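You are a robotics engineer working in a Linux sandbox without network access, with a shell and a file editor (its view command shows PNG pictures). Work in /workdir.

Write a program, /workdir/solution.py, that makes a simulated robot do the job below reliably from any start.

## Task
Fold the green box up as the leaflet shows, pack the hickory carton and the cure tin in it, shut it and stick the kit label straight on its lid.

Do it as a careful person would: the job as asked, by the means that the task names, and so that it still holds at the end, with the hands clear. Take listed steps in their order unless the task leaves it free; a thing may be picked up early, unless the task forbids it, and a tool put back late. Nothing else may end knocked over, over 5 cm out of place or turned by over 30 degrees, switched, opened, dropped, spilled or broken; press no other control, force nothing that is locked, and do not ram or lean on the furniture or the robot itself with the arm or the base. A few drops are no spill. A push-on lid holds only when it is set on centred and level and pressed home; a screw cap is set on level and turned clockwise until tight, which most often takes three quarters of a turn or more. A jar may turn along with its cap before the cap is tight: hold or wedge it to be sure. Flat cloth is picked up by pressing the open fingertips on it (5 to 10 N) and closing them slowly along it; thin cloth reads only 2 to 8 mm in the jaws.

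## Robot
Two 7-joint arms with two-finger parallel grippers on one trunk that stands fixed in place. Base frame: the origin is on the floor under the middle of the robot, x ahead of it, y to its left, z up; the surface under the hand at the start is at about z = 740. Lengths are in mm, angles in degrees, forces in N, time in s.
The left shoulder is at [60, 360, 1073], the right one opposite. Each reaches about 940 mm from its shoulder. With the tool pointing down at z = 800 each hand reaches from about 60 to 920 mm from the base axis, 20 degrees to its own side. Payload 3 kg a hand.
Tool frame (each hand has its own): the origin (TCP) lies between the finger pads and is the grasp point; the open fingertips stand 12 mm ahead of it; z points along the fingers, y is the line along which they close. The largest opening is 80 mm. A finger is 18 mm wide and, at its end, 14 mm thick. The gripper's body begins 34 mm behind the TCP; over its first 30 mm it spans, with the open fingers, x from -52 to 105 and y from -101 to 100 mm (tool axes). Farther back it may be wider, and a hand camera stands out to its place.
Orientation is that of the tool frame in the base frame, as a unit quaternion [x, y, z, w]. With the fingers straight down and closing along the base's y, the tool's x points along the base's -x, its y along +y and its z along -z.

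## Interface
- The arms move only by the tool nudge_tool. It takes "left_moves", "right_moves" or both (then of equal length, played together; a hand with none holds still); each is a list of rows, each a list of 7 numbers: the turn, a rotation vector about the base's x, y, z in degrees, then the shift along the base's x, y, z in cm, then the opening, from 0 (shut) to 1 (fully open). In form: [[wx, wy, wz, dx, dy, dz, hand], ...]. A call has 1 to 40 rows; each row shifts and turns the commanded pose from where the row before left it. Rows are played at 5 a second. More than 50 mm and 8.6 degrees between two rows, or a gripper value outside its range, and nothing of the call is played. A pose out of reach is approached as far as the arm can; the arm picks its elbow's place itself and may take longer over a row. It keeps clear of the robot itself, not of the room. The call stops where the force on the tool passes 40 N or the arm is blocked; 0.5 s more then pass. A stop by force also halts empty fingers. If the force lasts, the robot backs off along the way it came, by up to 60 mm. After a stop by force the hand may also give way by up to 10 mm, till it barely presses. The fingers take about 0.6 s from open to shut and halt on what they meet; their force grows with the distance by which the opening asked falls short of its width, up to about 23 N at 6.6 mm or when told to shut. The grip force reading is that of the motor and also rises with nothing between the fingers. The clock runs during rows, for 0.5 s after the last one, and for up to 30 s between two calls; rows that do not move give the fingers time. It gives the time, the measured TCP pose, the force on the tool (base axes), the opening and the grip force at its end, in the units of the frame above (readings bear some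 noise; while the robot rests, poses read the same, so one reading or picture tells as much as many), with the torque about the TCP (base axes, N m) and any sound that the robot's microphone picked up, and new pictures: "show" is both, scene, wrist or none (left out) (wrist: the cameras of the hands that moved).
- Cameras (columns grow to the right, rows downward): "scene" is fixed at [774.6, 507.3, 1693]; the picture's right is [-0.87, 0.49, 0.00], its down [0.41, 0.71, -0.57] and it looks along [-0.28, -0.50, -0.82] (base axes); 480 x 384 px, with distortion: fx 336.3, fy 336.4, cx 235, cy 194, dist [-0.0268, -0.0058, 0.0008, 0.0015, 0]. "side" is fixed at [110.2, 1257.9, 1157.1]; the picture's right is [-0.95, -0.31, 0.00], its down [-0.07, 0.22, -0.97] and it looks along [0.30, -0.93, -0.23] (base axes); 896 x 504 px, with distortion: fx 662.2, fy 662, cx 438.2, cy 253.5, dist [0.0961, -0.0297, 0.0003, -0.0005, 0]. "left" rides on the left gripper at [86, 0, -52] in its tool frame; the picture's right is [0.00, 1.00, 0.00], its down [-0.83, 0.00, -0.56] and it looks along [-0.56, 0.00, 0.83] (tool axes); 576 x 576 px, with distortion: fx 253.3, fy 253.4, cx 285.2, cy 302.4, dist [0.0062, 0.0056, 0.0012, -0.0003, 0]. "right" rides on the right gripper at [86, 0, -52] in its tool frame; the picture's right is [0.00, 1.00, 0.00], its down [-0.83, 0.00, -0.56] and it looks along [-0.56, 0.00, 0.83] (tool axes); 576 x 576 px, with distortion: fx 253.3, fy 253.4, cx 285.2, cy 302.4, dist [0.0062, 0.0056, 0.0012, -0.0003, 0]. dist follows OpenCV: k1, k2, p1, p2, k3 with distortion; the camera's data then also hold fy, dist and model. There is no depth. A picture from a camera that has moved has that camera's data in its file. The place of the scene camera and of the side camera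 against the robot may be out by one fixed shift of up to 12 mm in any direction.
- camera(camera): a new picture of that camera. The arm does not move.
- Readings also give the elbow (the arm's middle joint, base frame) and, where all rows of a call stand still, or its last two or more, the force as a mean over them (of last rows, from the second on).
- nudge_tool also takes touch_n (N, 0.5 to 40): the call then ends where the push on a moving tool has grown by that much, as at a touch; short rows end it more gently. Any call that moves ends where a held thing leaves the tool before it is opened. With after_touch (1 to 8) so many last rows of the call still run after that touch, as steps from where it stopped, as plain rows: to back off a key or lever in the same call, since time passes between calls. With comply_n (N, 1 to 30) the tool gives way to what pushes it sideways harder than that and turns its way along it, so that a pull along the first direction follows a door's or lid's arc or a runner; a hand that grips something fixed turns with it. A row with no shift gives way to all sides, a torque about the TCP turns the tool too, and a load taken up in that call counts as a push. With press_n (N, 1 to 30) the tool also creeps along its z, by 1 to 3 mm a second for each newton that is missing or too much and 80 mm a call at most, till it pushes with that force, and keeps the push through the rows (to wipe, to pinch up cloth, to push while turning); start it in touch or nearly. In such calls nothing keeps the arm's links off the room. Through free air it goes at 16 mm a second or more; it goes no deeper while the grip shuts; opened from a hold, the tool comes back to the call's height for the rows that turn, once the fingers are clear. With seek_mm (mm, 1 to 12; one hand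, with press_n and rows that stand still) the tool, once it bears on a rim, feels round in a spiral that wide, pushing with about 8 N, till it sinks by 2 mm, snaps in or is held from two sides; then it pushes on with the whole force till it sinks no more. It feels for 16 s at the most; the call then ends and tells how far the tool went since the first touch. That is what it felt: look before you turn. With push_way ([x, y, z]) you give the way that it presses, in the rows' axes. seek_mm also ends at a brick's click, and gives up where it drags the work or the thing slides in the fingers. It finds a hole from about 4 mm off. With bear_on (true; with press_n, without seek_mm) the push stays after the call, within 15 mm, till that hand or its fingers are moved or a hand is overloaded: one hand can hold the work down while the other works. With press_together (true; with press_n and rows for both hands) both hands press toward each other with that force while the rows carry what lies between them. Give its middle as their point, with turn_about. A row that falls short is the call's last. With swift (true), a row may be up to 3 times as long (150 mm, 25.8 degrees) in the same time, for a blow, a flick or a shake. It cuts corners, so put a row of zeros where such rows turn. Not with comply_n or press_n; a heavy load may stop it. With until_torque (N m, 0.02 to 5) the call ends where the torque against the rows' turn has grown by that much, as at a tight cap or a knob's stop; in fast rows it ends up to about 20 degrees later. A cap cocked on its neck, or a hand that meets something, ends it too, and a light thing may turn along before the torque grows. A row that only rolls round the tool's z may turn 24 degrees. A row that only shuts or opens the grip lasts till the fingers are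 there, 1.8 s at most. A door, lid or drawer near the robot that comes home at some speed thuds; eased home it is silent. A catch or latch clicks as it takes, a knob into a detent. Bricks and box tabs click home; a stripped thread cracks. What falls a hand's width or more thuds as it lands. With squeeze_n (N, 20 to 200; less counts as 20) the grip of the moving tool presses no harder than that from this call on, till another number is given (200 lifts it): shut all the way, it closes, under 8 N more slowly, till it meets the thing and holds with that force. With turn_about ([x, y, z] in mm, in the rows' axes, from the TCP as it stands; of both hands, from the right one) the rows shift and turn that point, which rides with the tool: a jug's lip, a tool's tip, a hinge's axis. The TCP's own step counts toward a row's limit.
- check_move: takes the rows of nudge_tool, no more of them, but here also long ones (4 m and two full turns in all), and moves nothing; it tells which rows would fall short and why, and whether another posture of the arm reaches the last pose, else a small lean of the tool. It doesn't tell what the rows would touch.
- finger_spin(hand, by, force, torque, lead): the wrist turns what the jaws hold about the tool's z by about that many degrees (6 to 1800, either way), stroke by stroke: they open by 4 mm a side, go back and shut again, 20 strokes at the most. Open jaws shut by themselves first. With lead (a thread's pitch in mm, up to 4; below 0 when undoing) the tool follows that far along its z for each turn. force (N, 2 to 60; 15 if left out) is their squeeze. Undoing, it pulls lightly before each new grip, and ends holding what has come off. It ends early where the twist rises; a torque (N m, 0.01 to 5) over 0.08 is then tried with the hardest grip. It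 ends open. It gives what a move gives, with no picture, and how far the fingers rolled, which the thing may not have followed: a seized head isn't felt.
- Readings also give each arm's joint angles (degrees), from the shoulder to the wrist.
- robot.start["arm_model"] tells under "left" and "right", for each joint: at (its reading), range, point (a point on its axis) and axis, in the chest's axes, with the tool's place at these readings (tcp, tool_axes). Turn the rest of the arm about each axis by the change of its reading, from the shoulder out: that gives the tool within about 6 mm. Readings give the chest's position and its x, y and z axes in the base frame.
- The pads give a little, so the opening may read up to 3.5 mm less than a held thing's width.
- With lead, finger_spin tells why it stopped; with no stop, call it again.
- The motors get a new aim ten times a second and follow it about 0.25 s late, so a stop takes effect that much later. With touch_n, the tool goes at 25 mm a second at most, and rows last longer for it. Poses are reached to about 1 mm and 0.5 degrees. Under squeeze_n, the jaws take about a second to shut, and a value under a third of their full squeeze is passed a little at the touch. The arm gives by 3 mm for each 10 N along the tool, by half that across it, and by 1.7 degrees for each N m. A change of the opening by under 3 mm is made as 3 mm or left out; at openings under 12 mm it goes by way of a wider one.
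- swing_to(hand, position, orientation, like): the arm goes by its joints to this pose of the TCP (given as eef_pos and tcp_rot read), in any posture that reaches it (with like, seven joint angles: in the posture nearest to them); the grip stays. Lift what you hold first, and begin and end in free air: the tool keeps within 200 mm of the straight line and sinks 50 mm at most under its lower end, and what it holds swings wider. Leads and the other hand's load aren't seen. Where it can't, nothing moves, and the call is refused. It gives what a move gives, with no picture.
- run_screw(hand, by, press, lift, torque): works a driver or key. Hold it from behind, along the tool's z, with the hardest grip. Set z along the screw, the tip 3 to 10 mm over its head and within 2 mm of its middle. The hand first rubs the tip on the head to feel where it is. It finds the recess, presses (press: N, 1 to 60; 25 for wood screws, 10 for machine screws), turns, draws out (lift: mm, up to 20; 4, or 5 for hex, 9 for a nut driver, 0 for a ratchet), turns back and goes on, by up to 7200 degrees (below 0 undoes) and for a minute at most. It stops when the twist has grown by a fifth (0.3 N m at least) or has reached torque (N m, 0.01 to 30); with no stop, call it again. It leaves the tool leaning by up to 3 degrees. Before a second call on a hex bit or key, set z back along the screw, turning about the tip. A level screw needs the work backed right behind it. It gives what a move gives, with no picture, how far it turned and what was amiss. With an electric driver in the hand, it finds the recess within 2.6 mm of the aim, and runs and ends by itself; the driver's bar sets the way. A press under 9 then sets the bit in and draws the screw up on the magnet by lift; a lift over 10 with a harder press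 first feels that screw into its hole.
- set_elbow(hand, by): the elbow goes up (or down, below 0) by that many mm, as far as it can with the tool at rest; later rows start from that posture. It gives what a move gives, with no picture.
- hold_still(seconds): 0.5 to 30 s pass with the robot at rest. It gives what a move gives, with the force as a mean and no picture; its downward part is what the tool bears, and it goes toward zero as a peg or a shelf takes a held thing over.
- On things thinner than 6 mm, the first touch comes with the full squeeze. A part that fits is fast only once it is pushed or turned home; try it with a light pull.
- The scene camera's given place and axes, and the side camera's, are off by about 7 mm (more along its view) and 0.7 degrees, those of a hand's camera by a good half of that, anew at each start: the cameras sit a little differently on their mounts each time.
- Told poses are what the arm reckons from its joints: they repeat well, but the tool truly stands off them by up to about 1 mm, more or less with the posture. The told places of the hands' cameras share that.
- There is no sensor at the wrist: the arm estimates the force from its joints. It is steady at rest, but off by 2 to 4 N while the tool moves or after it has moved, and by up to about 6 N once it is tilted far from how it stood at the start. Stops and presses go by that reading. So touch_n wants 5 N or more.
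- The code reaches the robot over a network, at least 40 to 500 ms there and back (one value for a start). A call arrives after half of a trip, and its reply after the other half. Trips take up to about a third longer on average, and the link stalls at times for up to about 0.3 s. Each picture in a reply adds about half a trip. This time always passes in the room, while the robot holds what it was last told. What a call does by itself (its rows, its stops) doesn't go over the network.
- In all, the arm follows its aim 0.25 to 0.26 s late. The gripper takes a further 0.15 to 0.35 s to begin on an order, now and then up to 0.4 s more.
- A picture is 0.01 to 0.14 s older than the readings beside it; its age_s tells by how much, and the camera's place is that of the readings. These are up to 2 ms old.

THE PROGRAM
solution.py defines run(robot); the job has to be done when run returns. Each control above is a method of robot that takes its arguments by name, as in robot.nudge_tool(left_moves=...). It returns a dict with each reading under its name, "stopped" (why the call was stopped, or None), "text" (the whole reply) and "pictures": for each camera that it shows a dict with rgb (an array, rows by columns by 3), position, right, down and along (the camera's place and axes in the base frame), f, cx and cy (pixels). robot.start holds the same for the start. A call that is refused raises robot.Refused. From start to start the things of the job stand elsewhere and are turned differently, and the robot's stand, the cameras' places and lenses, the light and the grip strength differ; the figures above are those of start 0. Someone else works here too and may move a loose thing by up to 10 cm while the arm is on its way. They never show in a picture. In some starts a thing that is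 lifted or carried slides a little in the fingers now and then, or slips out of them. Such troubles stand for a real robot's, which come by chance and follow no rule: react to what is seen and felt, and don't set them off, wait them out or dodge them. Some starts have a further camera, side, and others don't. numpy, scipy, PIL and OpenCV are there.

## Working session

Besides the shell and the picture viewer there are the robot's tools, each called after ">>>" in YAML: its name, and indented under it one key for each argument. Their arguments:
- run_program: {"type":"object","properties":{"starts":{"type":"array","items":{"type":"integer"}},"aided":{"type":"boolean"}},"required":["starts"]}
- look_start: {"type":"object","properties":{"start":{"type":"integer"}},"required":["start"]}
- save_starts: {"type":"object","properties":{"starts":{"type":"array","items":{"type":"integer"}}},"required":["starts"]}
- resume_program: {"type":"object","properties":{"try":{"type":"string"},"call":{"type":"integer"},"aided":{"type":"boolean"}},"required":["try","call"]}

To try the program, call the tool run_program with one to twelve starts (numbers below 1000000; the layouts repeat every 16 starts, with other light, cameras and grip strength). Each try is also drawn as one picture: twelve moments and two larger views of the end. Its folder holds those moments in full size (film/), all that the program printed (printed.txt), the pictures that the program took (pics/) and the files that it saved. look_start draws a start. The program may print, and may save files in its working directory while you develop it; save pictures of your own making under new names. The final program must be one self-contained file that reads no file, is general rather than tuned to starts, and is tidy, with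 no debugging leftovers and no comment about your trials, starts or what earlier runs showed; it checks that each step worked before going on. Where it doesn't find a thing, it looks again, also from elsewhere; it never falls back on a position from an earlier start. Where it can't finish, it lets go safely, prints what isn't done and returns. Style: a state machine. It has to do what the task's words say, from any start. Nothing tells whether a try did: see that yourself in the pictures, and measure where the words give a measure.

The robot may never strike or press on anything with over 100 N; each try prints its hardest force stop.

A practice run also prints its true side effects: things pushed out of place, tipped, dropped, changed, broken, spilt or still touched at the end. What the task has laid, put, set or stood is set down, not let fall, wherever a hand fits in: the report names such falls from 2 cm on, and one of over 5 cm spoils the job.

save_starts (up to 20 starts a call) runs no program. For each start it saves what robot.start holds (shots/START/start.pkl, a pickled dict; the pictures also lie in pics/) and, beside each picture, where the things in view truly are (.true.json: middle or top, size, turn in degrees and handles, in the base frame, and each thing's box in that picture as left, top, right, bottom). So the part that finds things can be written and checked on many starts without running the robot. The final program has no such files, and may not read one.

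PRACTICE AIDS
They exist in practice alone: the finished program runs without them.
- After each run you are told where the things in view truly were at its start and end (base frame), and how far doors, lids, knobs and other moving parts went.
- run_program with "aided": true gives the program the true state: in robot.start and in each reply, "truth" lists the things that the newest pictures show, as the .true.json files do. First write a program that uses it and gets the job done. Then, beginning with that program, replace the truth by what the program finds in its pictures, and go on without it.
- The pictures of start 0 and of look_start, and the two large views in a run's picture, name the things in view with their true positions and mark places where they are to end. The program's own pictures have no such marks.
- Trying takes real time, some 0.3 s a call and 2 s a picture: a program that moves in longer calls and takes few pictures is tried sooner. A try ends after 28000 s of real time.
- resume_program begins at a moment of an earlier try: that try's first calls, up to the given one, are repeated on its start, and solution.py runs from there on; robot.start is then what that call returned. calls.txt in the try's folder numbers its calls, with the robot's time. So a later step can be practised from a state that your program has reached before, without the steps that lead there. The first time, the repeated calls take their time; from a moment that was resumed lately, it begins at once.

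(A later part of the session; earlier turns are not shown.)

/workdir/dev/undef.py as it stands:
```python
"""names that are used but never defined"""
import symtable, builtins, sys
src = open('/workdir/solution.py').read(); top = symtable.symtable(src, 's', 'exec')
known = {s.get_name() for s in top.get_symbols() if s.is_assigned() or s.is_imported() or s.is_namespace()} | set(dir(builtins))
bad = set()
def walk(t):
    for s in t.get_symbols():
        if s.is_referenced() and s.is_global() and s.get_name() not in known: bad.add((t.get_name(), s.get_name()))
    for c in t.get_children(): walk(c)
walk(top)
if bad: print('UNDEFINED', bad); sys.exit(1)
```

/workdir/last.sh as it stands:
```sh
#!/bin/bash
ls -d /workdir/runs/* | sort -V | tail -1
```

>>> run_program:
  starts: [144,145,146,149]
  aided: true

```text
start 144: the program ran to its end; ended at 1081 s after 413 calls; force stops 1, the hardest at 40 N; side effects: none; picture: runs/113_start144/film.png
truly, at the start (base frame, mm): green box middle [406.0, 74.0, 741.0], turned -97.0 degrees; hickory carton middle [616.0, 306.0, 750.0], turned -112.0 degrees; green box inside top [410.0, 73.0, 743.0], turned -97.0 degrees; cure tin middle [514.0, 433.0, 750.0], turned -70.0 degrees; kit label middle [393.0, -382.0, 815.0], turned -61.0 degrees; green box left inner wall middle [434.0, 284.0, 741.0], turned to 0.0 degrees (shut 90.0, open 0.0); green box left wall top middle [429.0, 249.0, 741.0], turned to 0.0 degrees (shut 90.0, open 0.0); green box left outer wall middle [424.0, 214.0, 741.0], turned to 0.0 degrees (shut 90.0, open 0.0); green box left back ear middle [521.0, 195.0, 741.0], turned to 0.0 degrees (shut 90.0, open 0.0); green box left front ear middle [327.0, 220.0, 741.0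], turned to -0.0 degrees (shut 90.0, open 0.0); green box left lid wing middle [618.0, 169.0, 741.0], turned to 0.0 degrees (shut 90.0, open 0.0); green box right lid wing middle [587.0, -72.0, 741.0], turned to 0.0 degrees (shut 90.0, open 0.0); green box right back ear middle [486.0, -72.0, 741.0], turned to 0.0 degrees (shut 90.0, open 0.0); green box back wall middle [505.0, 61.0, 741.0], turned to -0.0 degrees (shut 90.0, open 0.0); green box front wall middle [308.0, 87.0, 741.0], turned to 0.0 degrees (shut 90.0, open 0.0); green box right inner wall middle [379.0, -136.0, 741.0], turned to 0.0 degrees (shut 90.0, open 0.0)
truly, at the end (base frame, mm): green box middle [495.0, 25.0, 741.0], turned -70.0 degrees; hickory carton middle [512.0, -12.0, 753.0], turned -159.0 degrees; green box inside top [499.0, 27.0, 743.0], turned -70.0 degrees; cure tin middle [486.0, 65.0, 753.0], turned 21.0 degrees; kit label middle [502.0, 9.0, 806.0], turned -70.0 degrees; green box right wall top middle [532.0, -73.0, 807.0], turned to 88.5 degrees (shut 90.0, open 0.0); green box lid middle [497.0, 26.0, 805.0], turned to 91.5 degrees (shut 90.0, open 0.0); green box right lid wing middle [530.0, -66.0, 780.0], turned to 89.1 degrees (shut 90.0, open 0.0); green box right front ear middle [497.0, -86.0, 773.0], turned to 89.6 degrees (shut 90.0, open 0.0); green box right inner wall middle [531.0, -70.0, 775.0], turned to 90.9 degrees (shut 90.0, open 0.0); green box right outer wall middle [533.0, -76.0, 774.0], turned to 89.6 degrees (shut 90.0, open 0.0); green box front wall middle [433.0, 2.0, 774.0], turned to 89.4 degrees (shut 90.0, open 0.0); green box tuck flap middle [436.0, 3.0, 773.0], turned to 88.0 degrees (shut 90.0, open 0.0); green box right back ear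 middle [566.0, -61.0, 773.0], turned to 89.6 degrees (shut 90.0, open 0.0); green box left wall top middle [459.0, 124.0, 807.0], turned to 90.2 degrees (shut 90.0, open 0.0); green box back wall middle [558.0, 48.0, 774.0], turned to 90.2 degrees (shut 90.0, open 0.0)
truly, parts that move: green box left inner wall turns from 90 (shut) to 0 (open) degrees: 0 at the start, 0 to 107.6 on the way, 89.1 at the end; green box left wall top turns from 90 (shut) to 0 (open) degrees: 0 at the start, 0 to 99.4 on the way, 90.2 at the end; green box left outer wall turns from 90 (shut) to 0 (open) degrees: 0 at the start, 0 to 90.4 on the way, 89.6 at the end; green box left back ear turns from 90 (shut) to 0 (open) degrees: 0 at the start, -1.2 to 159.6 on the way, 89.6 at the end; green box left front ear turns from 90 (shut) to 0 (open) degrees: -0 at the start, -55.9 to 160.6 on the way, 89.6 at the end; green box left lid wing turns from 90 (shut) to 0 (open) degrees: 0 at the start, 0 to 169.8 on the way, 92.2 at the end; green box right lid wing turns from 90 (shut) to 0 (open) degrees: 0 at the start, 0 to 166.4 on the way, 89.1 at the end; green box right back ear turns from 90 (shut) to 0 (open) degrees: 0 at the start, -2.2 to 163.9 on the way, 89.6 at the end

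start 145: the program ran to its end; ended at 1063 s after 382 calls; force stops 3, the hardest at 47 N; side effects: none; picture: runs/113_start145/film.png
truly, at the start (base frame, mm): green box middle [488.0, 8.0, 741.0], turned -87.0 degrees; hickory carton middle [673.0, 294.0, 750.0], turned -88.0 degrees; green box inside top [492.0, 8.0, 743.0], turned -87.0 degrees; cure tin middle [503.0, 460.0, 750.0], turned -61.0 degrees; kit label middle [603.0, -306.0, 815.0], turned -118.0 degrees; green box left inner wall middle [476.0, 220.0, 741.0], turned to 0.0 degrees (shut 90.0, open 0.0); green box left wall top middle [478.0, 185.0, 741.0], turned to 0.0 degrees (shut 90.0, open 0.0); green box left outer wall middle [480.0, 149.0, 741.0], turned to 0.0 degrees (shut 90.0, open 0.0); green box left front ear middle [383.0, 137.0, 741.0], turned to -0.0 degrees (shut 90.0, open 0.0); green box left back ear middle [578.0, 148.0, 741.0], turned to 0.0 degrees (shut 90.0, open 0.0); green box right wall top middle [499.0, -169.0, 741.0], turned to 0.0 degrees (shut 90.0, open 0.0); green box right back ear middle [594.0, -121.0, 741.0], turned to 0.0 degrees (shut 90.0, open 0.0); green box right outer wall middle [497.0, -133.0, 741.0], turned to 0.0 degrees (shut 90.0, open 0.0); green box right inner wall middle [501.0, -204.0, 741.0], turned to 0.0 degrees (shut 90.0, open 0.0); label feeder middle [626.0, -318.0, 777.0], turned -118.0 degrees; green box right lid wing middle [693.0, -102.0, 741.0], turned to 0.0 degrees (shut 90.0, open 0.0)
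truly, at the end (base frame, mm): green box middle [603.0, 109.0, 741.0], turned -59.0 degrees; hickory carton middle [620.0, 63.0, 753.0], turned 31.0 degrees; green box inside top [606.0, 111.0, 743.0], turned -59.0 degrees; cure tin middle [567.0, 132.0, 753.0], turned 31.0 degrees; kit label middle [603.0, -306.0, 815.0], turned -118.0 degrees; green box tuck flap middle [543.0, 73.0, 867.0], turned to 54.4 degrees (shut 90.0, open 0.0); green box lid middle [612.0, 115.0, 842.0], turned to 55.6 degrees (shut 90.0, open 0.0); green box right lid wing middle [649.0, 25.0, 823.0], turned to 91.8 degrees (shut 90.0, open 0.0); green box left lid wing middle [551.0, 190.0, 823.0], turned to 92.5 degrees (shut 90.0, open 0.0); green box right wall top middle [657.0, 19.0, 807.0], turned to 87.9 degrees (shut 90.0, open 0.0); green box left wall top middle [549.0, 200.0, 807.0], turned to 90.1 degrees (shut 90.0, open 0.0); green box front wall middle [546.0, 75.0, 774.0], turned to 91.0 degrees (shut 90.0, open 0.0); green box right front ear middle [626.0, 1.0, 772.0], turned to 89.6 degrees (shut 90.0, open 0.0); green box right inner wall middle [655.0, 22.0, 775.0], turned to 91.4 degrees (shut 90.0, open 0.0); green box right outer wall middle [659.0, 16.0, 774.0], turned to 89.6 degrees (shut 90.0, open 0.0); green box left back ear middle [580.0, 218.0, 772.0], turned to 89.6 degrees (shut 90.0, open 0.0)
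truly, parts that move: green box left inner wall turns from 90 (shut) to 0 (open) degrees: 0 at the start, 0 to 111.2 on the way, 89.2 at the end; green box left wall top turns from 90 (shut) to 0 (open) degrees: 0 at the start, 0 to 99.4 on the way, 90.1 at the end; green box left outer wall turns from 90 (shut) to 0 (open) degrees: 0 at the start, 0 to 90.4 on the way, 89.6 at the end; green box left front ear turns from 90 (shut) to 0 (open) degrees: -0 at the start, -55.8 to 160.5 on the way, 89.6 at the end; green box left back ear turns from 90 (shut) to 0 (open) degrees: 0 at the start, -1.2 to 162.8 on the way, 89.6 at the end; green box right wall top turns from 90 (shut) to 0 (open) degrees: 0 at the start, -0.1 to 98.4 on the way, 87.9 at the end; green box right back ear turns from 90 (shut) to 0 (open) degrees: 0 at the start, -2.3 to 162.2 on the way, 89.6 at the end; green box right outer wall turns from 90 (shut) to 0 (open) degrees: 0 at the start, 0 to 90.4 on the way, 89.6 at the end

start 146: the program ran to its end; ended at 1035 s after 400 calls; force stops 1, the hardest at 40 N; side effects: none; picture: runs/113_start146/film.png
truly, at the start (base frame, mm): green box middle [398.0, 124.0, 741.0], turned -126.0 degrees; hickory carton middle [592.0, 423.0, 750.0], turned 120.0 degrees; green box inside top [401.0, 121.0, 743.0], turned -126.0 degrees; cure tin middle [334.0, 430.0, 750.0], turned -97.0 degrees; kit label middle [327.0, -272.0, 815.0], turned -113.0 degrees; green box left front ear middle [399.0, 290.0, 741.0], turned to -0.0 degrees (shut 90.0, open 0.0); green box lid middle [556.0, 7.0, 741.0], turned to -0.0 degrees (shut 90.0, open 0.0); green box left wall top middle [503.0, 266.0, 741.0], turned to 0.0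 degrees (shut 90.0, open 0.0); green box left inner wall middle [524.0, 294.0, 741.0], turned to 0.0 degrees (shut 90.0, open 0.0); green box left outer wall middle [481.0, 237.0, 741.0], turned to 0.0 degrees (shut 90.0, open 0.0); green box back wall middle [478.0, 65.0, 741.0], turned to -0.0 degrees (shut 90.0, open 0.0); green box right lid wing middle [485.0, -91.0, 741.0], turned to 0.0 degrees (shut 90.0, open 0.0); green box front wall middle [318.0, 182.0, 741.0], turned to 0.0 degrees (shut 90.0, open 0.0); green box tuck flap middle [631.0, -49.0, 741.0], turned to -0.0 degrees (shut 90.0, open 0.0); green box right back ear middle [396.0, -43.0, 741.0], turned to 0.0 degrees (shut 90.0, open 0.0); green box left lid wing middle [629.0, 104.0, 741.0], turned to 0.0 degrees (shut 90.0, open 0.0)
truly, at the end (base frame, mm): green box middle [466.0, 18.0, 741.0], turned -70.0 degrees; hickory carton middle [484.0, -19.0, 753.0], turned -160.0 degrees; green box inside top [469.0, 19.0, 743.0], turned -70.0 degrees; cure tin middle [456.0, 58.0, 753.0], turned -160.0 degrees; kit label middle [474.0, 3.0, 806.0], turned -70.0 degrees; green box right wall top middle [501.0, -81.0, 807.0], turned to 88.6 degrees (shut 90.0, open 0.0); green box lid middle [467.0, 18.0, 804.0], turned to 91.5 degrees (shut 90.0, open 0.0); green box right lid wing middle [498.0, -73.0, 780.0], turned to 90.7 degrees (shut 90.0, open 0.0); green box right front ear middle [466.0, -94.0, 773.0], turned to 89.6 degrees (shut 90.0, open 0.0); green box right inner wall middle [499.0, -78.0, 775.0], turned to 90.8 degrees (shut 90.0, open 0.0); green box right outer wall middle [502.0, -85.0, 774.0], turned to 89.6 degrees (shut 90.0, open 0.0); green box right back ear middle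 [535.0, -69.0, 773.0], turned to 89.6 degrees (shut 90.0, open 0.0); green box front wall middle [402.0, -5.0, 774.0], turned to 89.4 degrees (shut 90.0, open 0.0); green box tuck flap middle [406.0, -4.0, 773.0], turned to 88.1 degrees (shut 90.0, open 0.0); green box back wall middle [528.0, 40.0, 774.0], turned to 90.4 degrees (shut 90.0, open 0.0); green box left wall top middle [430.0, 117.0, 806.0], turned to 90.4 degrees (shut 90.0, open 0.0)
truly, parts that move: green box left front ear turns from 90 (shut) to 0 (open) degrees: -0 at the start, -55.7 to 160.3 on the way, 89.6 at the end; green box lid turns from 90 (shut) to 0 (open) degrees: -0 at the start, -68.3 to 91.5 on the way, 91.5 at the end; green box left wall top turns from 90 (shut) to 0 (open) degrees: 0 at the start, 0 to 99.4 on the way, 90.4 at the end; green box left inner wall turns from 90 (shut) to 0 (open) degrees: 0 at the start, 0 to 107.3 on the way, 88.9 at the end; green box left outer wall turns from 90 (shut) to 0 (open) degrees: 0 at the start, 0 to 90.4 on the way, 89.6 at the end; green box back wall turns from 90 (shut) to 0 (open) degrees: -0 at the start, -0 to 91.2 on the way, 90.4 at the end; green box right lid wing turns from 90 (shut) to 0 (open) degrees: 0 at the start, 0 to 165.6 on the way, 90.7 at the end; green box front wall turns from 90 (shut) to 0 (open) degrees: 0 at the start, 0 to 154.4 on the way, 89.4 at the end

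start 149: the program ran to its end; ended at 1033 s after 363 calls; force stops 0; side effects: none; picture: runs/113_start149/film.png
truly, at the start (base frame, mm): green box middle [469.0, 20.0, 741.0], turned -125.0 degrees; hickory carton middle [438.0, 367.0, 750.0], turned -105.0 degrees; green box inside top [472.0, 18.0, 743.0], turned -125.0 degrees; cure tin middle [692.0, 287.0, 750.0], turned -97.0 degrees; kit label middle [367.0, -332.0, 815.0], turned -78.0 degrees; green box left front ear middle [466.0, 187.0, 741.0], turned to -0.0 degrees (shut 90.0, open 0.0); green box left inner wall middle [591.0, 194.0, 741.0], turned to 0.0 degrees (shut 90.0, open 0.0); green box left wall top middle [570.0, 165.0, 741.0], turned to 0.0 degrees (shut 90.0, open 0.0); green box left outer wall middle [550.0, 136.0, 741.0], turned to 0.0 degrees (shut 90.0, open 0.0); green box lid middle [630.0, -92.0, 741.0], turned to -0.0 degrees (shut 90.0, open 0.0); green box right lid wing middle [562.0, -193.0, 741.0], turned to 0.0 degrees (shut 90.0, open 0.0); green box back wall middle [550.0, -37.0, 741.0], turned to -0.0 degrees (shut 90.0, open 0.0); green box tuck flap middle [707.0, -146.0, 741.0], turned to -0.0 degrees (shut 90.0, open 0.0); green box right back ear middle [472.0, -146.0, 741.0], turned to 0.0 degrees (shut 90.0, open 0.0); green box left lid wing middle [701.0, 6.0, 741.0], turned to 0.0 degrees (shut 90.0, open 0.0); green box front wall middle [388.0, 77.0, 741.0], turned to 0.0 degrees (shut 90.0, open 0.0)
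truly, at the end (base frame, mm): green box middle [520.0, 27.0, 741.0], turned -70.0 degrees; hickory carton middle [538.0, -10.0, 753.0], turned -158.0 degrees; green box inside top [524.0, 29.0, 743.0], turned -70.0 degrees; cure tin middle [506.0, 66.0, 753.0], turned -159.0 degrees; kit label middle [367.0, -332.0, 815.0], turned -78.0 degrees; green box back wall middle [582.0, 50.0, 774.0], turned to 91.2 degrees (shut 90.0, open 0.0); green box right back ear middle [590.0, -59.0, 772.0], turned to 89.6 degrees (shut 90.0, open 0.0); green box lid middle [531.0, 31.0, 843.0], turned to 54.7 degrees (shut 90.0, open 0.0); green box right lid wing middle [550.0, -64.0, 824.0], turned to 92.2 degrees (shut 90.0, open 0.0); green box right wall top middle [557.0, -71.0, 807.0], turned to 88.3 degrees (shut 90.0, open 0.0); green box right inner wall middle [555.0, -68.0, 775.0], turned to 91.0 degrees (shut 90.0, open 0.0); green box right outer wall middle [558.0, -74.0, 774.0], turned to 89.6 degrees (shut 90.0, open 0.0); green box left back ear middle [518.0, 139.0, 772.0], turned to 89.6 degrees (shut 90.0, open 0.0); green box right front ear middle [523.0, -84.0, 772.0], turned to 89.6 degrees (shut 90.0, open 0.0); green box left lid wing middle [484.0, 117.0, 824.0], turned to 90.7 degrees (shut 90.0, open 0.0); green box left inner wall middle [485.0, 123.0, 775.0], turned to 94.0 degrees (shut 90.0, open 0.0)
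truly, parts that move: green box left front ear turns from 90 (shut) to 0 (open) degrees: -0 at the start, -54.8 to 159.3 on the way, 89.6 at the end; green box left inner wall turns from 90 (shut) to 0 (open) degrees: 0 at the start, 0 to 110.8 on the way, 94 at the end; green box left wall top turns from 90 (shut) to 0 (open) degrees: 0 at the start, 0 to 99.4 on the way, 85.3 at the end; green box left outer wall turns from 90 (shut) to 0 (open) degrees: 0 at the start, 0 to 90.4 on the way, 89.6 at the end; green box lid turns from 90 (shut) to 0 (open) degrees: -0 at the start, -67.5 to 87 on the way, 54.7 at the end; green box right lid wing turns from 90 (shut) to 0 (open) degrees: 0 at the start, 0 to 166.2 on the way, 92.2 at the end; green box back wall turns from 90 (shut) to 0 (open) degrees: -0 at the start, -0 to 91.2 on the way, 91.2 at the end; green box tuck flap turns from 90 (shut) to 0 (open) degrees: -0 at the start, -0 to 106.8 on the way, 45.4 at the end
```

```bash
cd /workdir; cat > sm.sh <<'E'
#!/bin/bash
# sm.sh run-number: short summary of each start
for R in /workdir/runs/$1_start*; do echo "== $(basename $R)"
grep -E '^(STATE|TROUBLE|RESULT|FINISHED|Not done|Traceback|letting)|STOP|out of reach|Error' $R/log.txt | grep -v 'held thing left the tool.*##' | sed -E 's/ \(the readings are from after.*measured one//; s/; the commanded pose is now the measured one//; s/ J\[[^]]*\]\[[^]]*\]//; s/, approached as far as the arm can//' | awk '/^STATE/{if($2==p){n++}else{if(p)printf "%s%s%s ", p, s, (n>1?"x" n:""); p=$2; s=$3; n=1}; next} {if(p)printf "%s%s%s", p, s, (n>1?"x" n:""); p=""; print ""; printf "%s ", substr($0,1,'${W:-230}')} END{print ""}'
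done
E
chmod +x sm.sh; ./sm.sh 113
```

```text
== 113_start144
survey#0 clear_table#4x3 place_blank#26
  #33 place_blank:1623 t=78 | l[517.1 276.1 1.2] F[-0 0 -0] g0.0 | r[335.5 -81.3 1.3] F[-0 0 -1] g0.0 STOP: stopped in row 6 (right hand): the force on the tool passed its limit at 40 N ##  box[427 92] y-95 
TROUBLE place_blank stopped in row 6 (right hand): the force on the tool passed its limit at 40 N place_blank#36x2 raise_front#47x2 raise_back#71x2 fold_ears#97x3 raise_sides#130x3 roll_right#162x2 roll_left#183x2 pack#205x3 fold_wings#233x4 fold_tuck#270x2 shut#288
  #295 shut_lid:1348 t=743 | r[18.8 87.8 42.0] F[-0 -1 1] g79.5 || right hand out of reach: row 17 (row 17: the arm would meet the other arm; short by 12.0 mm and 0.0 degrees) ## B=91 lid=30 tk=89 Lw=92 RT=88 Rw=91 box[1 1] y0 
TROUBLE shut out of reach 
shut: out of reach 
  #297 let_go:1468 t=750 | r[618.8 27.5 270.4] F[-1 0 -1] g79.5 || right hand out of reach: row 17 (row 17: the arm is stretched; short by 19.0 mm and 0.0 degrees) ## F=89 B=91 lid=4 tk=54 Lw=92 RT=88 Rw=91 box[503 21] y-70 
letting go: out of reach shut#297
  #306 shut_lid:1348 t=780 | r[20.1 87.1 42.2] F[-1 0 1] g79.5 || right hand out of reach: row 17 (row 17: the arm would meet the other arm; short by 12.0 mm and 0.0 degrees) ## B=91 lid=37 tk=77 Lw=92 RT=88 Rw=91 box[2 3] y0 
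TROUBLE shut out of reach 
shut: out of reach 
  #307 let_go:1468 t=782 | l[503.1 22.6 168.2] F[-1 0 2] g79.7 || left hand out of reach: row 4 (row 4: the arm would meet the other arm; short by 16.0 mm and 0.0 degrees) ## B=91 lid=38 tk=70 Lw=92 RT=88 Rw=91 box[506 22] y-70 
letting go: out of reach 
  #308 let_go:1468 t=786 | r[619.2 29.0 261.9] F[-2 2 -2] g79.5 || right hand out of reach: row 16 (row 16: the arm is stretched; short by 9.0 mm and 0.0 degrees) ## F=90 B=91 lid=38 tk=69 Lw=92 RT=88 Rw=91 box[506 22] y-70 
letting go: out of reach shut#308x3 stick_label#340
  #361 lay_label:1414 t=932 | l[-56.7 -78.6 181.1] F[-0 -0 -1] g20.4 || left hand out of reach: row 7 (row 7: the arm would meet the other arm; short by 6.0 mm and 2.0 degrees) ## F=89 B=90 lid=92 tk=88 Lw=92 RT=88 Rw=89 box[2 -1] 
TROUBLE stick_label out of reach 
stick_label: out of reach 
  #362 let_go:1468 t=934 | l[402.5 50.9 183.2] F[-0 -0 -1] g44.4 || left hand out of reach: row 4 (row 4: the arm would meet the other arm; short by 15.0 mm and 0.0 degrees) ## F=89 B=90 lid=92 tk=88 Lw=92 RT=88 Rw=89 box[496 22]  
letting go: out of reach stick_label#363
TROUBLE stick_label the label is not where it was stick_label#372
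TROUBLE stick_label the label is not where it was stick_label#380
TROUBLE stick_label the label is not where it was stick_label#388
TROUBLE stick_label the label is not where it was stick_label#396
TROUBLE stick_label the label is not where it was stick_label#404
TROUBLE stick_label the label is not where it was 
Not done: could not stick the label on the lid, so the steps after it were left out too. 
RESULT kit label[17 1 66] y0 t2; cure tin[-41 5 13] y-89 t0; hickory carton[41 3 13] y-89 t0; 
FINISHED #413 t=1081 
== 113_start145
survey#0
TROUBLE survey the label, the carton or the tin is not in sight survey#3 clear_table#7x3 place_blank#29x2 raise_front#39x2 raise_back#71x2 fold_ears#97x3 raise_sides#127x3 roll_right#159x2 roll_left#188x2 pack#210x3 fold_wings#238x4 fold_tuck#275x2 shut#293
  #305 drive:1334 t=842 | l[1.5 -30.2 117.3] F[-4 -0 16] g53.5 STOP: stopped in row 2 (left hand): the force on the tool passed its limit at 47 N ## F=90 B=87 lid=60 tk=69 Lw=93 RT=88 Rw=92 box[1 -24] y-0 tilt13 
TROUBLE shut stopped in row 2 (left hand): the force on the tool passed its limit at 47 N shut#308x2
  #343 shut_lid:1355 t=948 | l[1.5 -44.5 78.9] F[-0 0 3] g70.2 STOP: stopped in row 3 (left hand): the force on the tool passed its limit at 40 N ## F=91 B=91 lid=85 tk=46 Lw=93 RT=88 Rw=92 box[1 -5] y-1 
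TROUBLE shut stopped in row 3 (left hand): the force on the tool passed its limit at 40 N shut#347
  #363 shut_lid:1355 t=1004 | l[1.6 -45.2 78.9] F[-0 1 2] g69.7 STOP: stopped in row 3 (left hand): the force on the tool passed its limit at 41 N ## F=91 B=91 lid=86 tk=45 Lw=93 RT=88 Rw=92 box[1 -8] y-0 
TROUBLE shut stopped in row 3 (left hand): the force on the tool passed its limit at 41 N shut#366
TROUBLE shut the right hand has met something shut#372
TROUBLE shut the right hand has met something shut#377
TROUBLE shut the right hand has met something 
Not done: could not shut the lid, so the steps after it were left out too. 
RESULT kit label[356 -214 75] y-59 t0; cure tin[-38 -19 13] y-90 t0; hickory carton[48 -9 13] y-90 t0; lid=56 tk=54 
FINISHED #382 t=1063 
== 113_start146
survey#0 clear_table#4x3 place_blank#26x2 raise_front#33
  #44 prise_front_wall:1103 t=106 | r[1.8 -128.4 37.4] F[-1 1 0] g0.0 STOP: stopped in row 19 (left hand): the force on the tool passed its limit at 40 N ## F=11 box[0 3] y1 
TROUBLE raise_front stopped in row 19 (left hand): the force on the tool passed its limit at 40 N raise_front#48x2 raise_back#75x2 fold_ears#98x3 raise_sides#131x3 roll_right#163x2 roll_left#185x2 pack#207x3 fold_wings#234x4 fold_tuck#270x2 shut#288
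TROUBLE shut stopped in row 6 (left hand): the held thing left the tool shut#301x2 stick_label#322
  #343 lay_label:1414 t=878 | l[-52.1 -78.1 179.0] F[2 -3 1] g20.4 || left hand out of reach: row 7 (row 7: the arm would meet the other arm; short by 23.0 mm and 6.0 degrees) ## F=89 B=90 lid=92 tk=88 Lw=91 Rw=91 box[0 1] y1 labe 
TROUBLE stick_label out of reach 
stick_label: out of reach 
  #344 let_go:1468 t=879 | l[372.4 41.2 181.2] F[-1 -2 -1] g44.5 || left hand out of reach: row 4 (row 4: the arm would meet the other arm; short by 15.0 mm and 0.0 degrees) ## F=89 B=90 lid=92 tk=88 Lw=91 Rw=91 box[465 18] y-70 
letting go: out of reach stick_label#345
TROUBLE stick_label the label is not where it was stick_label#354
TROUBLE stick_label the label is not where it was stick_label#363
TROUBLE stick_label the label is not where it was stick_label#372
TROUBLE stick_label the label is not where it was stick_label#381
TROUBLE stick_label the label is not where it was stick_label#390
TROUBLE stick_label the label is not where it was 
Not done: could not stick the label on the lid, so the steps after it were left out too. 
RESULT kit label[17 2 66] y0 t2; cure tin[-41 4 13] y-90 t0; hickory carton[41 4 13] y-90 t0; 
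FINISHED #400 t=1035 
== 113_start149
survey#0 clear_table#4x3 place_blank#26x2 raise_front#34x2 raise_back#62x2 fold_ears#88x3 raise_sides#121x3 roll_right#153x2 roll_left#172x2 pack#194x3 fold_wings#221x4 fold_tuck#257x2 shut#275
  #282 shut_lid:1348 t=764 | r[20.2 86.8 42.4] F[-1 1 0] g79.9 || right hand out of reach: row 17 (row 17: the arm would meet the other arm; short by 12.0 mm and 0.0 degrees) ## B=91 lid=29 tk=92 LT=85 Lw=91 RT=88 Rw=92 box[1 -1]  
TROUBLE shut stopped in row 6 (left hand): the held thing left the tool 
  #286 let_go:1468 t=777 | r[617.0 27.1 270.3] F[0 3 0] g79.9 || right hand out of reach: row 17 (row 17: the arm is stretched; short by 20.0 mm and 0.0 degrees) ## F=90 B=91 lid=24 tk=55 LT=85 Lw=91 RT=88 Rw=92 box[512 26] y-70 
letting go: out of reach shut#286
  #296 shut_lid:1348 t=813 | r[20.6 91.3 42.5] F[-2 1 -1] g79.9 || right hand out of reach: row 17 (row 17: the arm would meet the other arm; short by 17.0 mm and 0.0 degrees) ## B=91 lid=43 tk=59 LT=85 Lw=91 RT=88 Rw=92 box[1 1]  
TROUBLE shut out of reach 
shut: out of reach 
  #298 let_go:1468 t=818 | r[628.7 36.5 76.7] F[-0 2 0] g79.9 || right hand out of reach: row 6 (row 6: the arm is stretched; short by 7.0 mm and 0.0 degrees) ## B=91 lid=24 tk=55 Lw=91 RT=88 Rw=92 box[513 26] y-70 
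letting go: out of reach shut#298
  #307 shut_lid:1348 t=853 | r[19.3 83.2 42.1] F[-2 1 -0] g79.9 || right hand out of reach: row 17 (row 17: the arm would meet the other arm; short by 8.0 mm and 0.0 degrees) ## B=91 lid=42 tk=60 LI=94 Lw=91 RT=88 Rw=92 box[1 1] y shut#317
  #326 shut_lid:1348 t=910 | r[29.3 100.5 45.7] F[-1 1 1] g79.9 || right hand out of reach: row 16 (row 16: the arm would meet the other arm; short by 9.0 mm and 0.0 degrees) ## B=91 lid=55 tk=45 LT=85 Lw=91 RT=88 Rw=92 box[1 0] y 
TROUBLE shut out of reach 
shut: out of reach 
  #328 let_go:1468 t=914 | r[627.4 34.4 52.8] F[0 3 -1] g79.9 || right hand out of reach: row 4 (row 4: the arm is stretched; short by 8.0 mm and 0.0 degrees) ## B=91 lid=55 LI=94 Lw=91 RT=88 Rw=92 box[520 27] y-70 
letting go: out of reach shut#328
  #337 shut_lid:1348 t=948 | r[29.8 100.4 44.7] F[-2 2 -1] g79.9 || right hand out of reach: row 16 (row 16: the arm would meet the other arm; short by 9.0 mm and 0.0 degrees) ## B=91 lid=55 tk=45 LT=85 Lw=91 RT=88 Rw=92 box[1 0]  
TROUBLE shut out of reach 
shut: out of reach 
  #339 let_go:1468 t=953 | r[628.9 33.0 52.9] F[-0 4 1] g79.9 || right hand out of reach: row 4 (row 4: the arm is stretched; short by 7.0 mm and 0.0 degrees) ## B=91 lid=55 tk=45 Lw=91 RT=88 Rw=92 box[520 27] y-70 
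letting go: out of reach shut#339
  #348 shut_lid:1348 t=986 | r[28.8 100.2 44.2] F[-3 1 -1] g79.9 || right hand out of reach: row 16 (row 16: the arm would meet the other arm; short by 9.0 mm and 0.0 degrees) ## B=91 lid=55 tk=45 LT=85 Lw=91 RT=88 Rw=92 box[1 -0] 
TROUBLE shut out of reach 
shut: out of reach 
  #350 let_go:1468 t=991 | r[630.4 32.3 53.9] F[1 2 0] g79.9 || right hand out of reach: row 4 (row 4: the arm is stretched; short by 5.0 mm and 0.0 degrees) ## B=91 lid=55 tk=45 Lw=91 RT=88 Rw=92 box[520 27] y-70 
letting go: out of reach shut#350
  #359 shut_lid:1348 t=1024 | r[28.9 100.4 45.7] F[-1 3 1] g79.9 || right hand out of reach: row 16 (row 16: the arm would meet the other arm; short by 9.0 mm and 0.0 degrees) ## B=91 lid=55 tk=45 LT=85 Lw=91 RT=88 Rw=92 box[1 -0] 
TROUBLE shut out of reach 
shut: out of reach 
  #361 let_go:1468 t=1029 | r[628.3 33.2 52.1] F[-0 2 -0] g79.9 || right hand out of reach: row 4 (row 4: the arm is stretched; short by 8.0 mm and 0.0 degrees) ## B=91 lid=55 LI=94 Lw=91 RT=88 Rw=92 box[520 27] y-70 
letting go: out of reach 
Not done: could not shut the lid, so the steps after it were left out too. 
  #363 let_go:1468 t=1033 | r[628.9 32.2 54.6] F[2 3 1] g79.9 || right hand out of reach: row 4 (row 4: the arm is stretched; short by 15.0 mm and 0.0 degrees) ## B=91 lid=55 LI=94 Lw=91 RT=88 Rw=92 box[520 27] y-70 
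letting go: out of reach 
RESULT kit label[285 -267 75] y-8 t0; cure tin[-41 0 13] y-89 t0; hickory carton[41 4 13] y-88 t0; lid=55 tk=45 LT=85 
FINISHED #363 t=1033 
```

```bash
cd /workdir; wc -l src/*.py dev/*.py; ls runs | tail -8; cat mk.sh sm.sh lg.sh
```

```text
   227 src/a_core.py
   212 src/b_model.py
   428 src/c_vision.py
   134 src/d_plan.py
   417 src/e_folds.py
   474 src/f_job.py
   102 dev/dbg.py
    68 dev/dry.py
    18 dev/e1.py
    25 dev/e10.py
    15 dev/e11.py
    18 dev/e12.py
    16 dev/e13.py
    15 dev/e14.py
    16 dev/e15.py
     8 dev/e16.py
    13 dev/e17.py
    15 dev/e18.py
    17 dev/e2.py
    24 dev/e3.py
    22 dev/e4.py
     6 dev/e5.py
    17 dev/e6.py
    16 dev/e7.py
    19 dev/e8.py
    15 dev/e9.py
     7 dev/ed.py
    14 dev/hyp.py
     4 dev/k2.py
   111 dev/kin.py
   118 dev/lib.py
    31 dev/lk.py
    19 dev/mont.py
    24 dev/off.py
    20 dev/rect.py
    98 dev/s1.py
    88 dev/s2.py
    95 dev/s3.py
    11 dev/s4.py
    29 dev/stub.py
    14 dev/truth.py
    11 dev/undef.py
    14 dev/x.py
     6 dev/x1.py
    10 dev/x2.py
     8 dev/x3.py
    15 dev/x_check.py
    13 dev/x_lay.py
    14 dev/x_peel.py
     6 dev/x_shut.py
    18 dev/x_spike.py
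     9 dev/x_survey.py
  3164 total
110_start133
110_start140
111_start12
112_start12
113_start144
113_start145
113_start146
113_start149
#!/bin/bash
# mk.sh [CHEAT=1] [STOP_AT=name] [FIRST=name] [MAX_TROUBLE=n] [BLOB=path] [X=extra.py]
cd /workdir; CHEAT=0; STOP_AT=; FIRST=; MAX_TROUBLE=99; BLOB=/dev/null; X=/dev/null
for a in "$@"; do eval "$a"; done
{ cat src/*.py; echo; echo "CHEAT=$CHEAT; STOP_AT='$STOP_AT'; FIRST='$FIRST'; MAX_TROUBLE=$MAX_TROUBLE; BLOB='$(cat $BLOB)'"; cat $X dev/dbg.py; } > solution.py
python3 -m py_compile solution.py && python3 dev/undef.py && echo built
#!/bin/bash
# sm.sh run-number: short summary of each start
for R in /workdir/runs/$1_start*; do echo "== $(basename $R)"
grep -E '^(STATE|TROUBLE|RESULT|FINISHED|Not done|Traceback|letting)|STOP|out of reach|Error' $R/log.txt | grep -v 'held thing left the tool.*##' | sed -E 's/ \(the readings are from after.*measured one//; s/; the commanded pose is now the measured one//; s/ J\[[^]]*\]\[[^]]*\]//; s/, approached as far as the arm can//' | awk '/^STATE/{if($2==p){n++}else{if(p)printf "%s%s%s ", p, s, (n>1?"x" n:""); p=$2; s=$3; n=1}; next} {if(p)printf "%s%s%s", p, s, (n>1?"x" n:""); p=""; print ""; printf "%s ", substr($0,1,'${W:-230}')} END{print ""}'
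done
#!/bin/bash
# lg.sh [dir-or-start] [from to]: without a range, only the main lines
R=$(/workdir/last.sh); if [ -n "$1" ] && [ "$1" != . ]; then R=$(ls -d /workdir/runs/*start$1 /workdir/runs/*start$1_* /workdir/runs/$1* 2>/dev/null | sort -V | tail -1); fi; echo $R
if [ -n "$2" ]; then awk -v a=$2 -v b=$3 '/^  #/{n=substr($1,2)+0} n>=a && n<=b' $R/log.txt | sed -E 's/ \(the readings are from after.*measured one//' | cut -c1-${W:-210}
else grep -E '^[^ ]|^  [^#]|STOP|\|\|' $R/log.txt | grep -vE '^ITEM.*err\[-?[0-2]\.. -?[0-2]\.. -?[0-2]\..\]' | sed -E 's/ \(the readings are from after.*measured one//; s/ cpu[0-9.]+//' | awk '/^STATE/{printf "%s%s ", $2, $3; next} {print}' | cut -c1-${W:-210}; fi
grep -v "^$" $R/printed.txt | grep -vE "^(STATE|LOOK|  #|END|TROUBLE|RESULT|FINISHED|ITEM)" | tail -5
```

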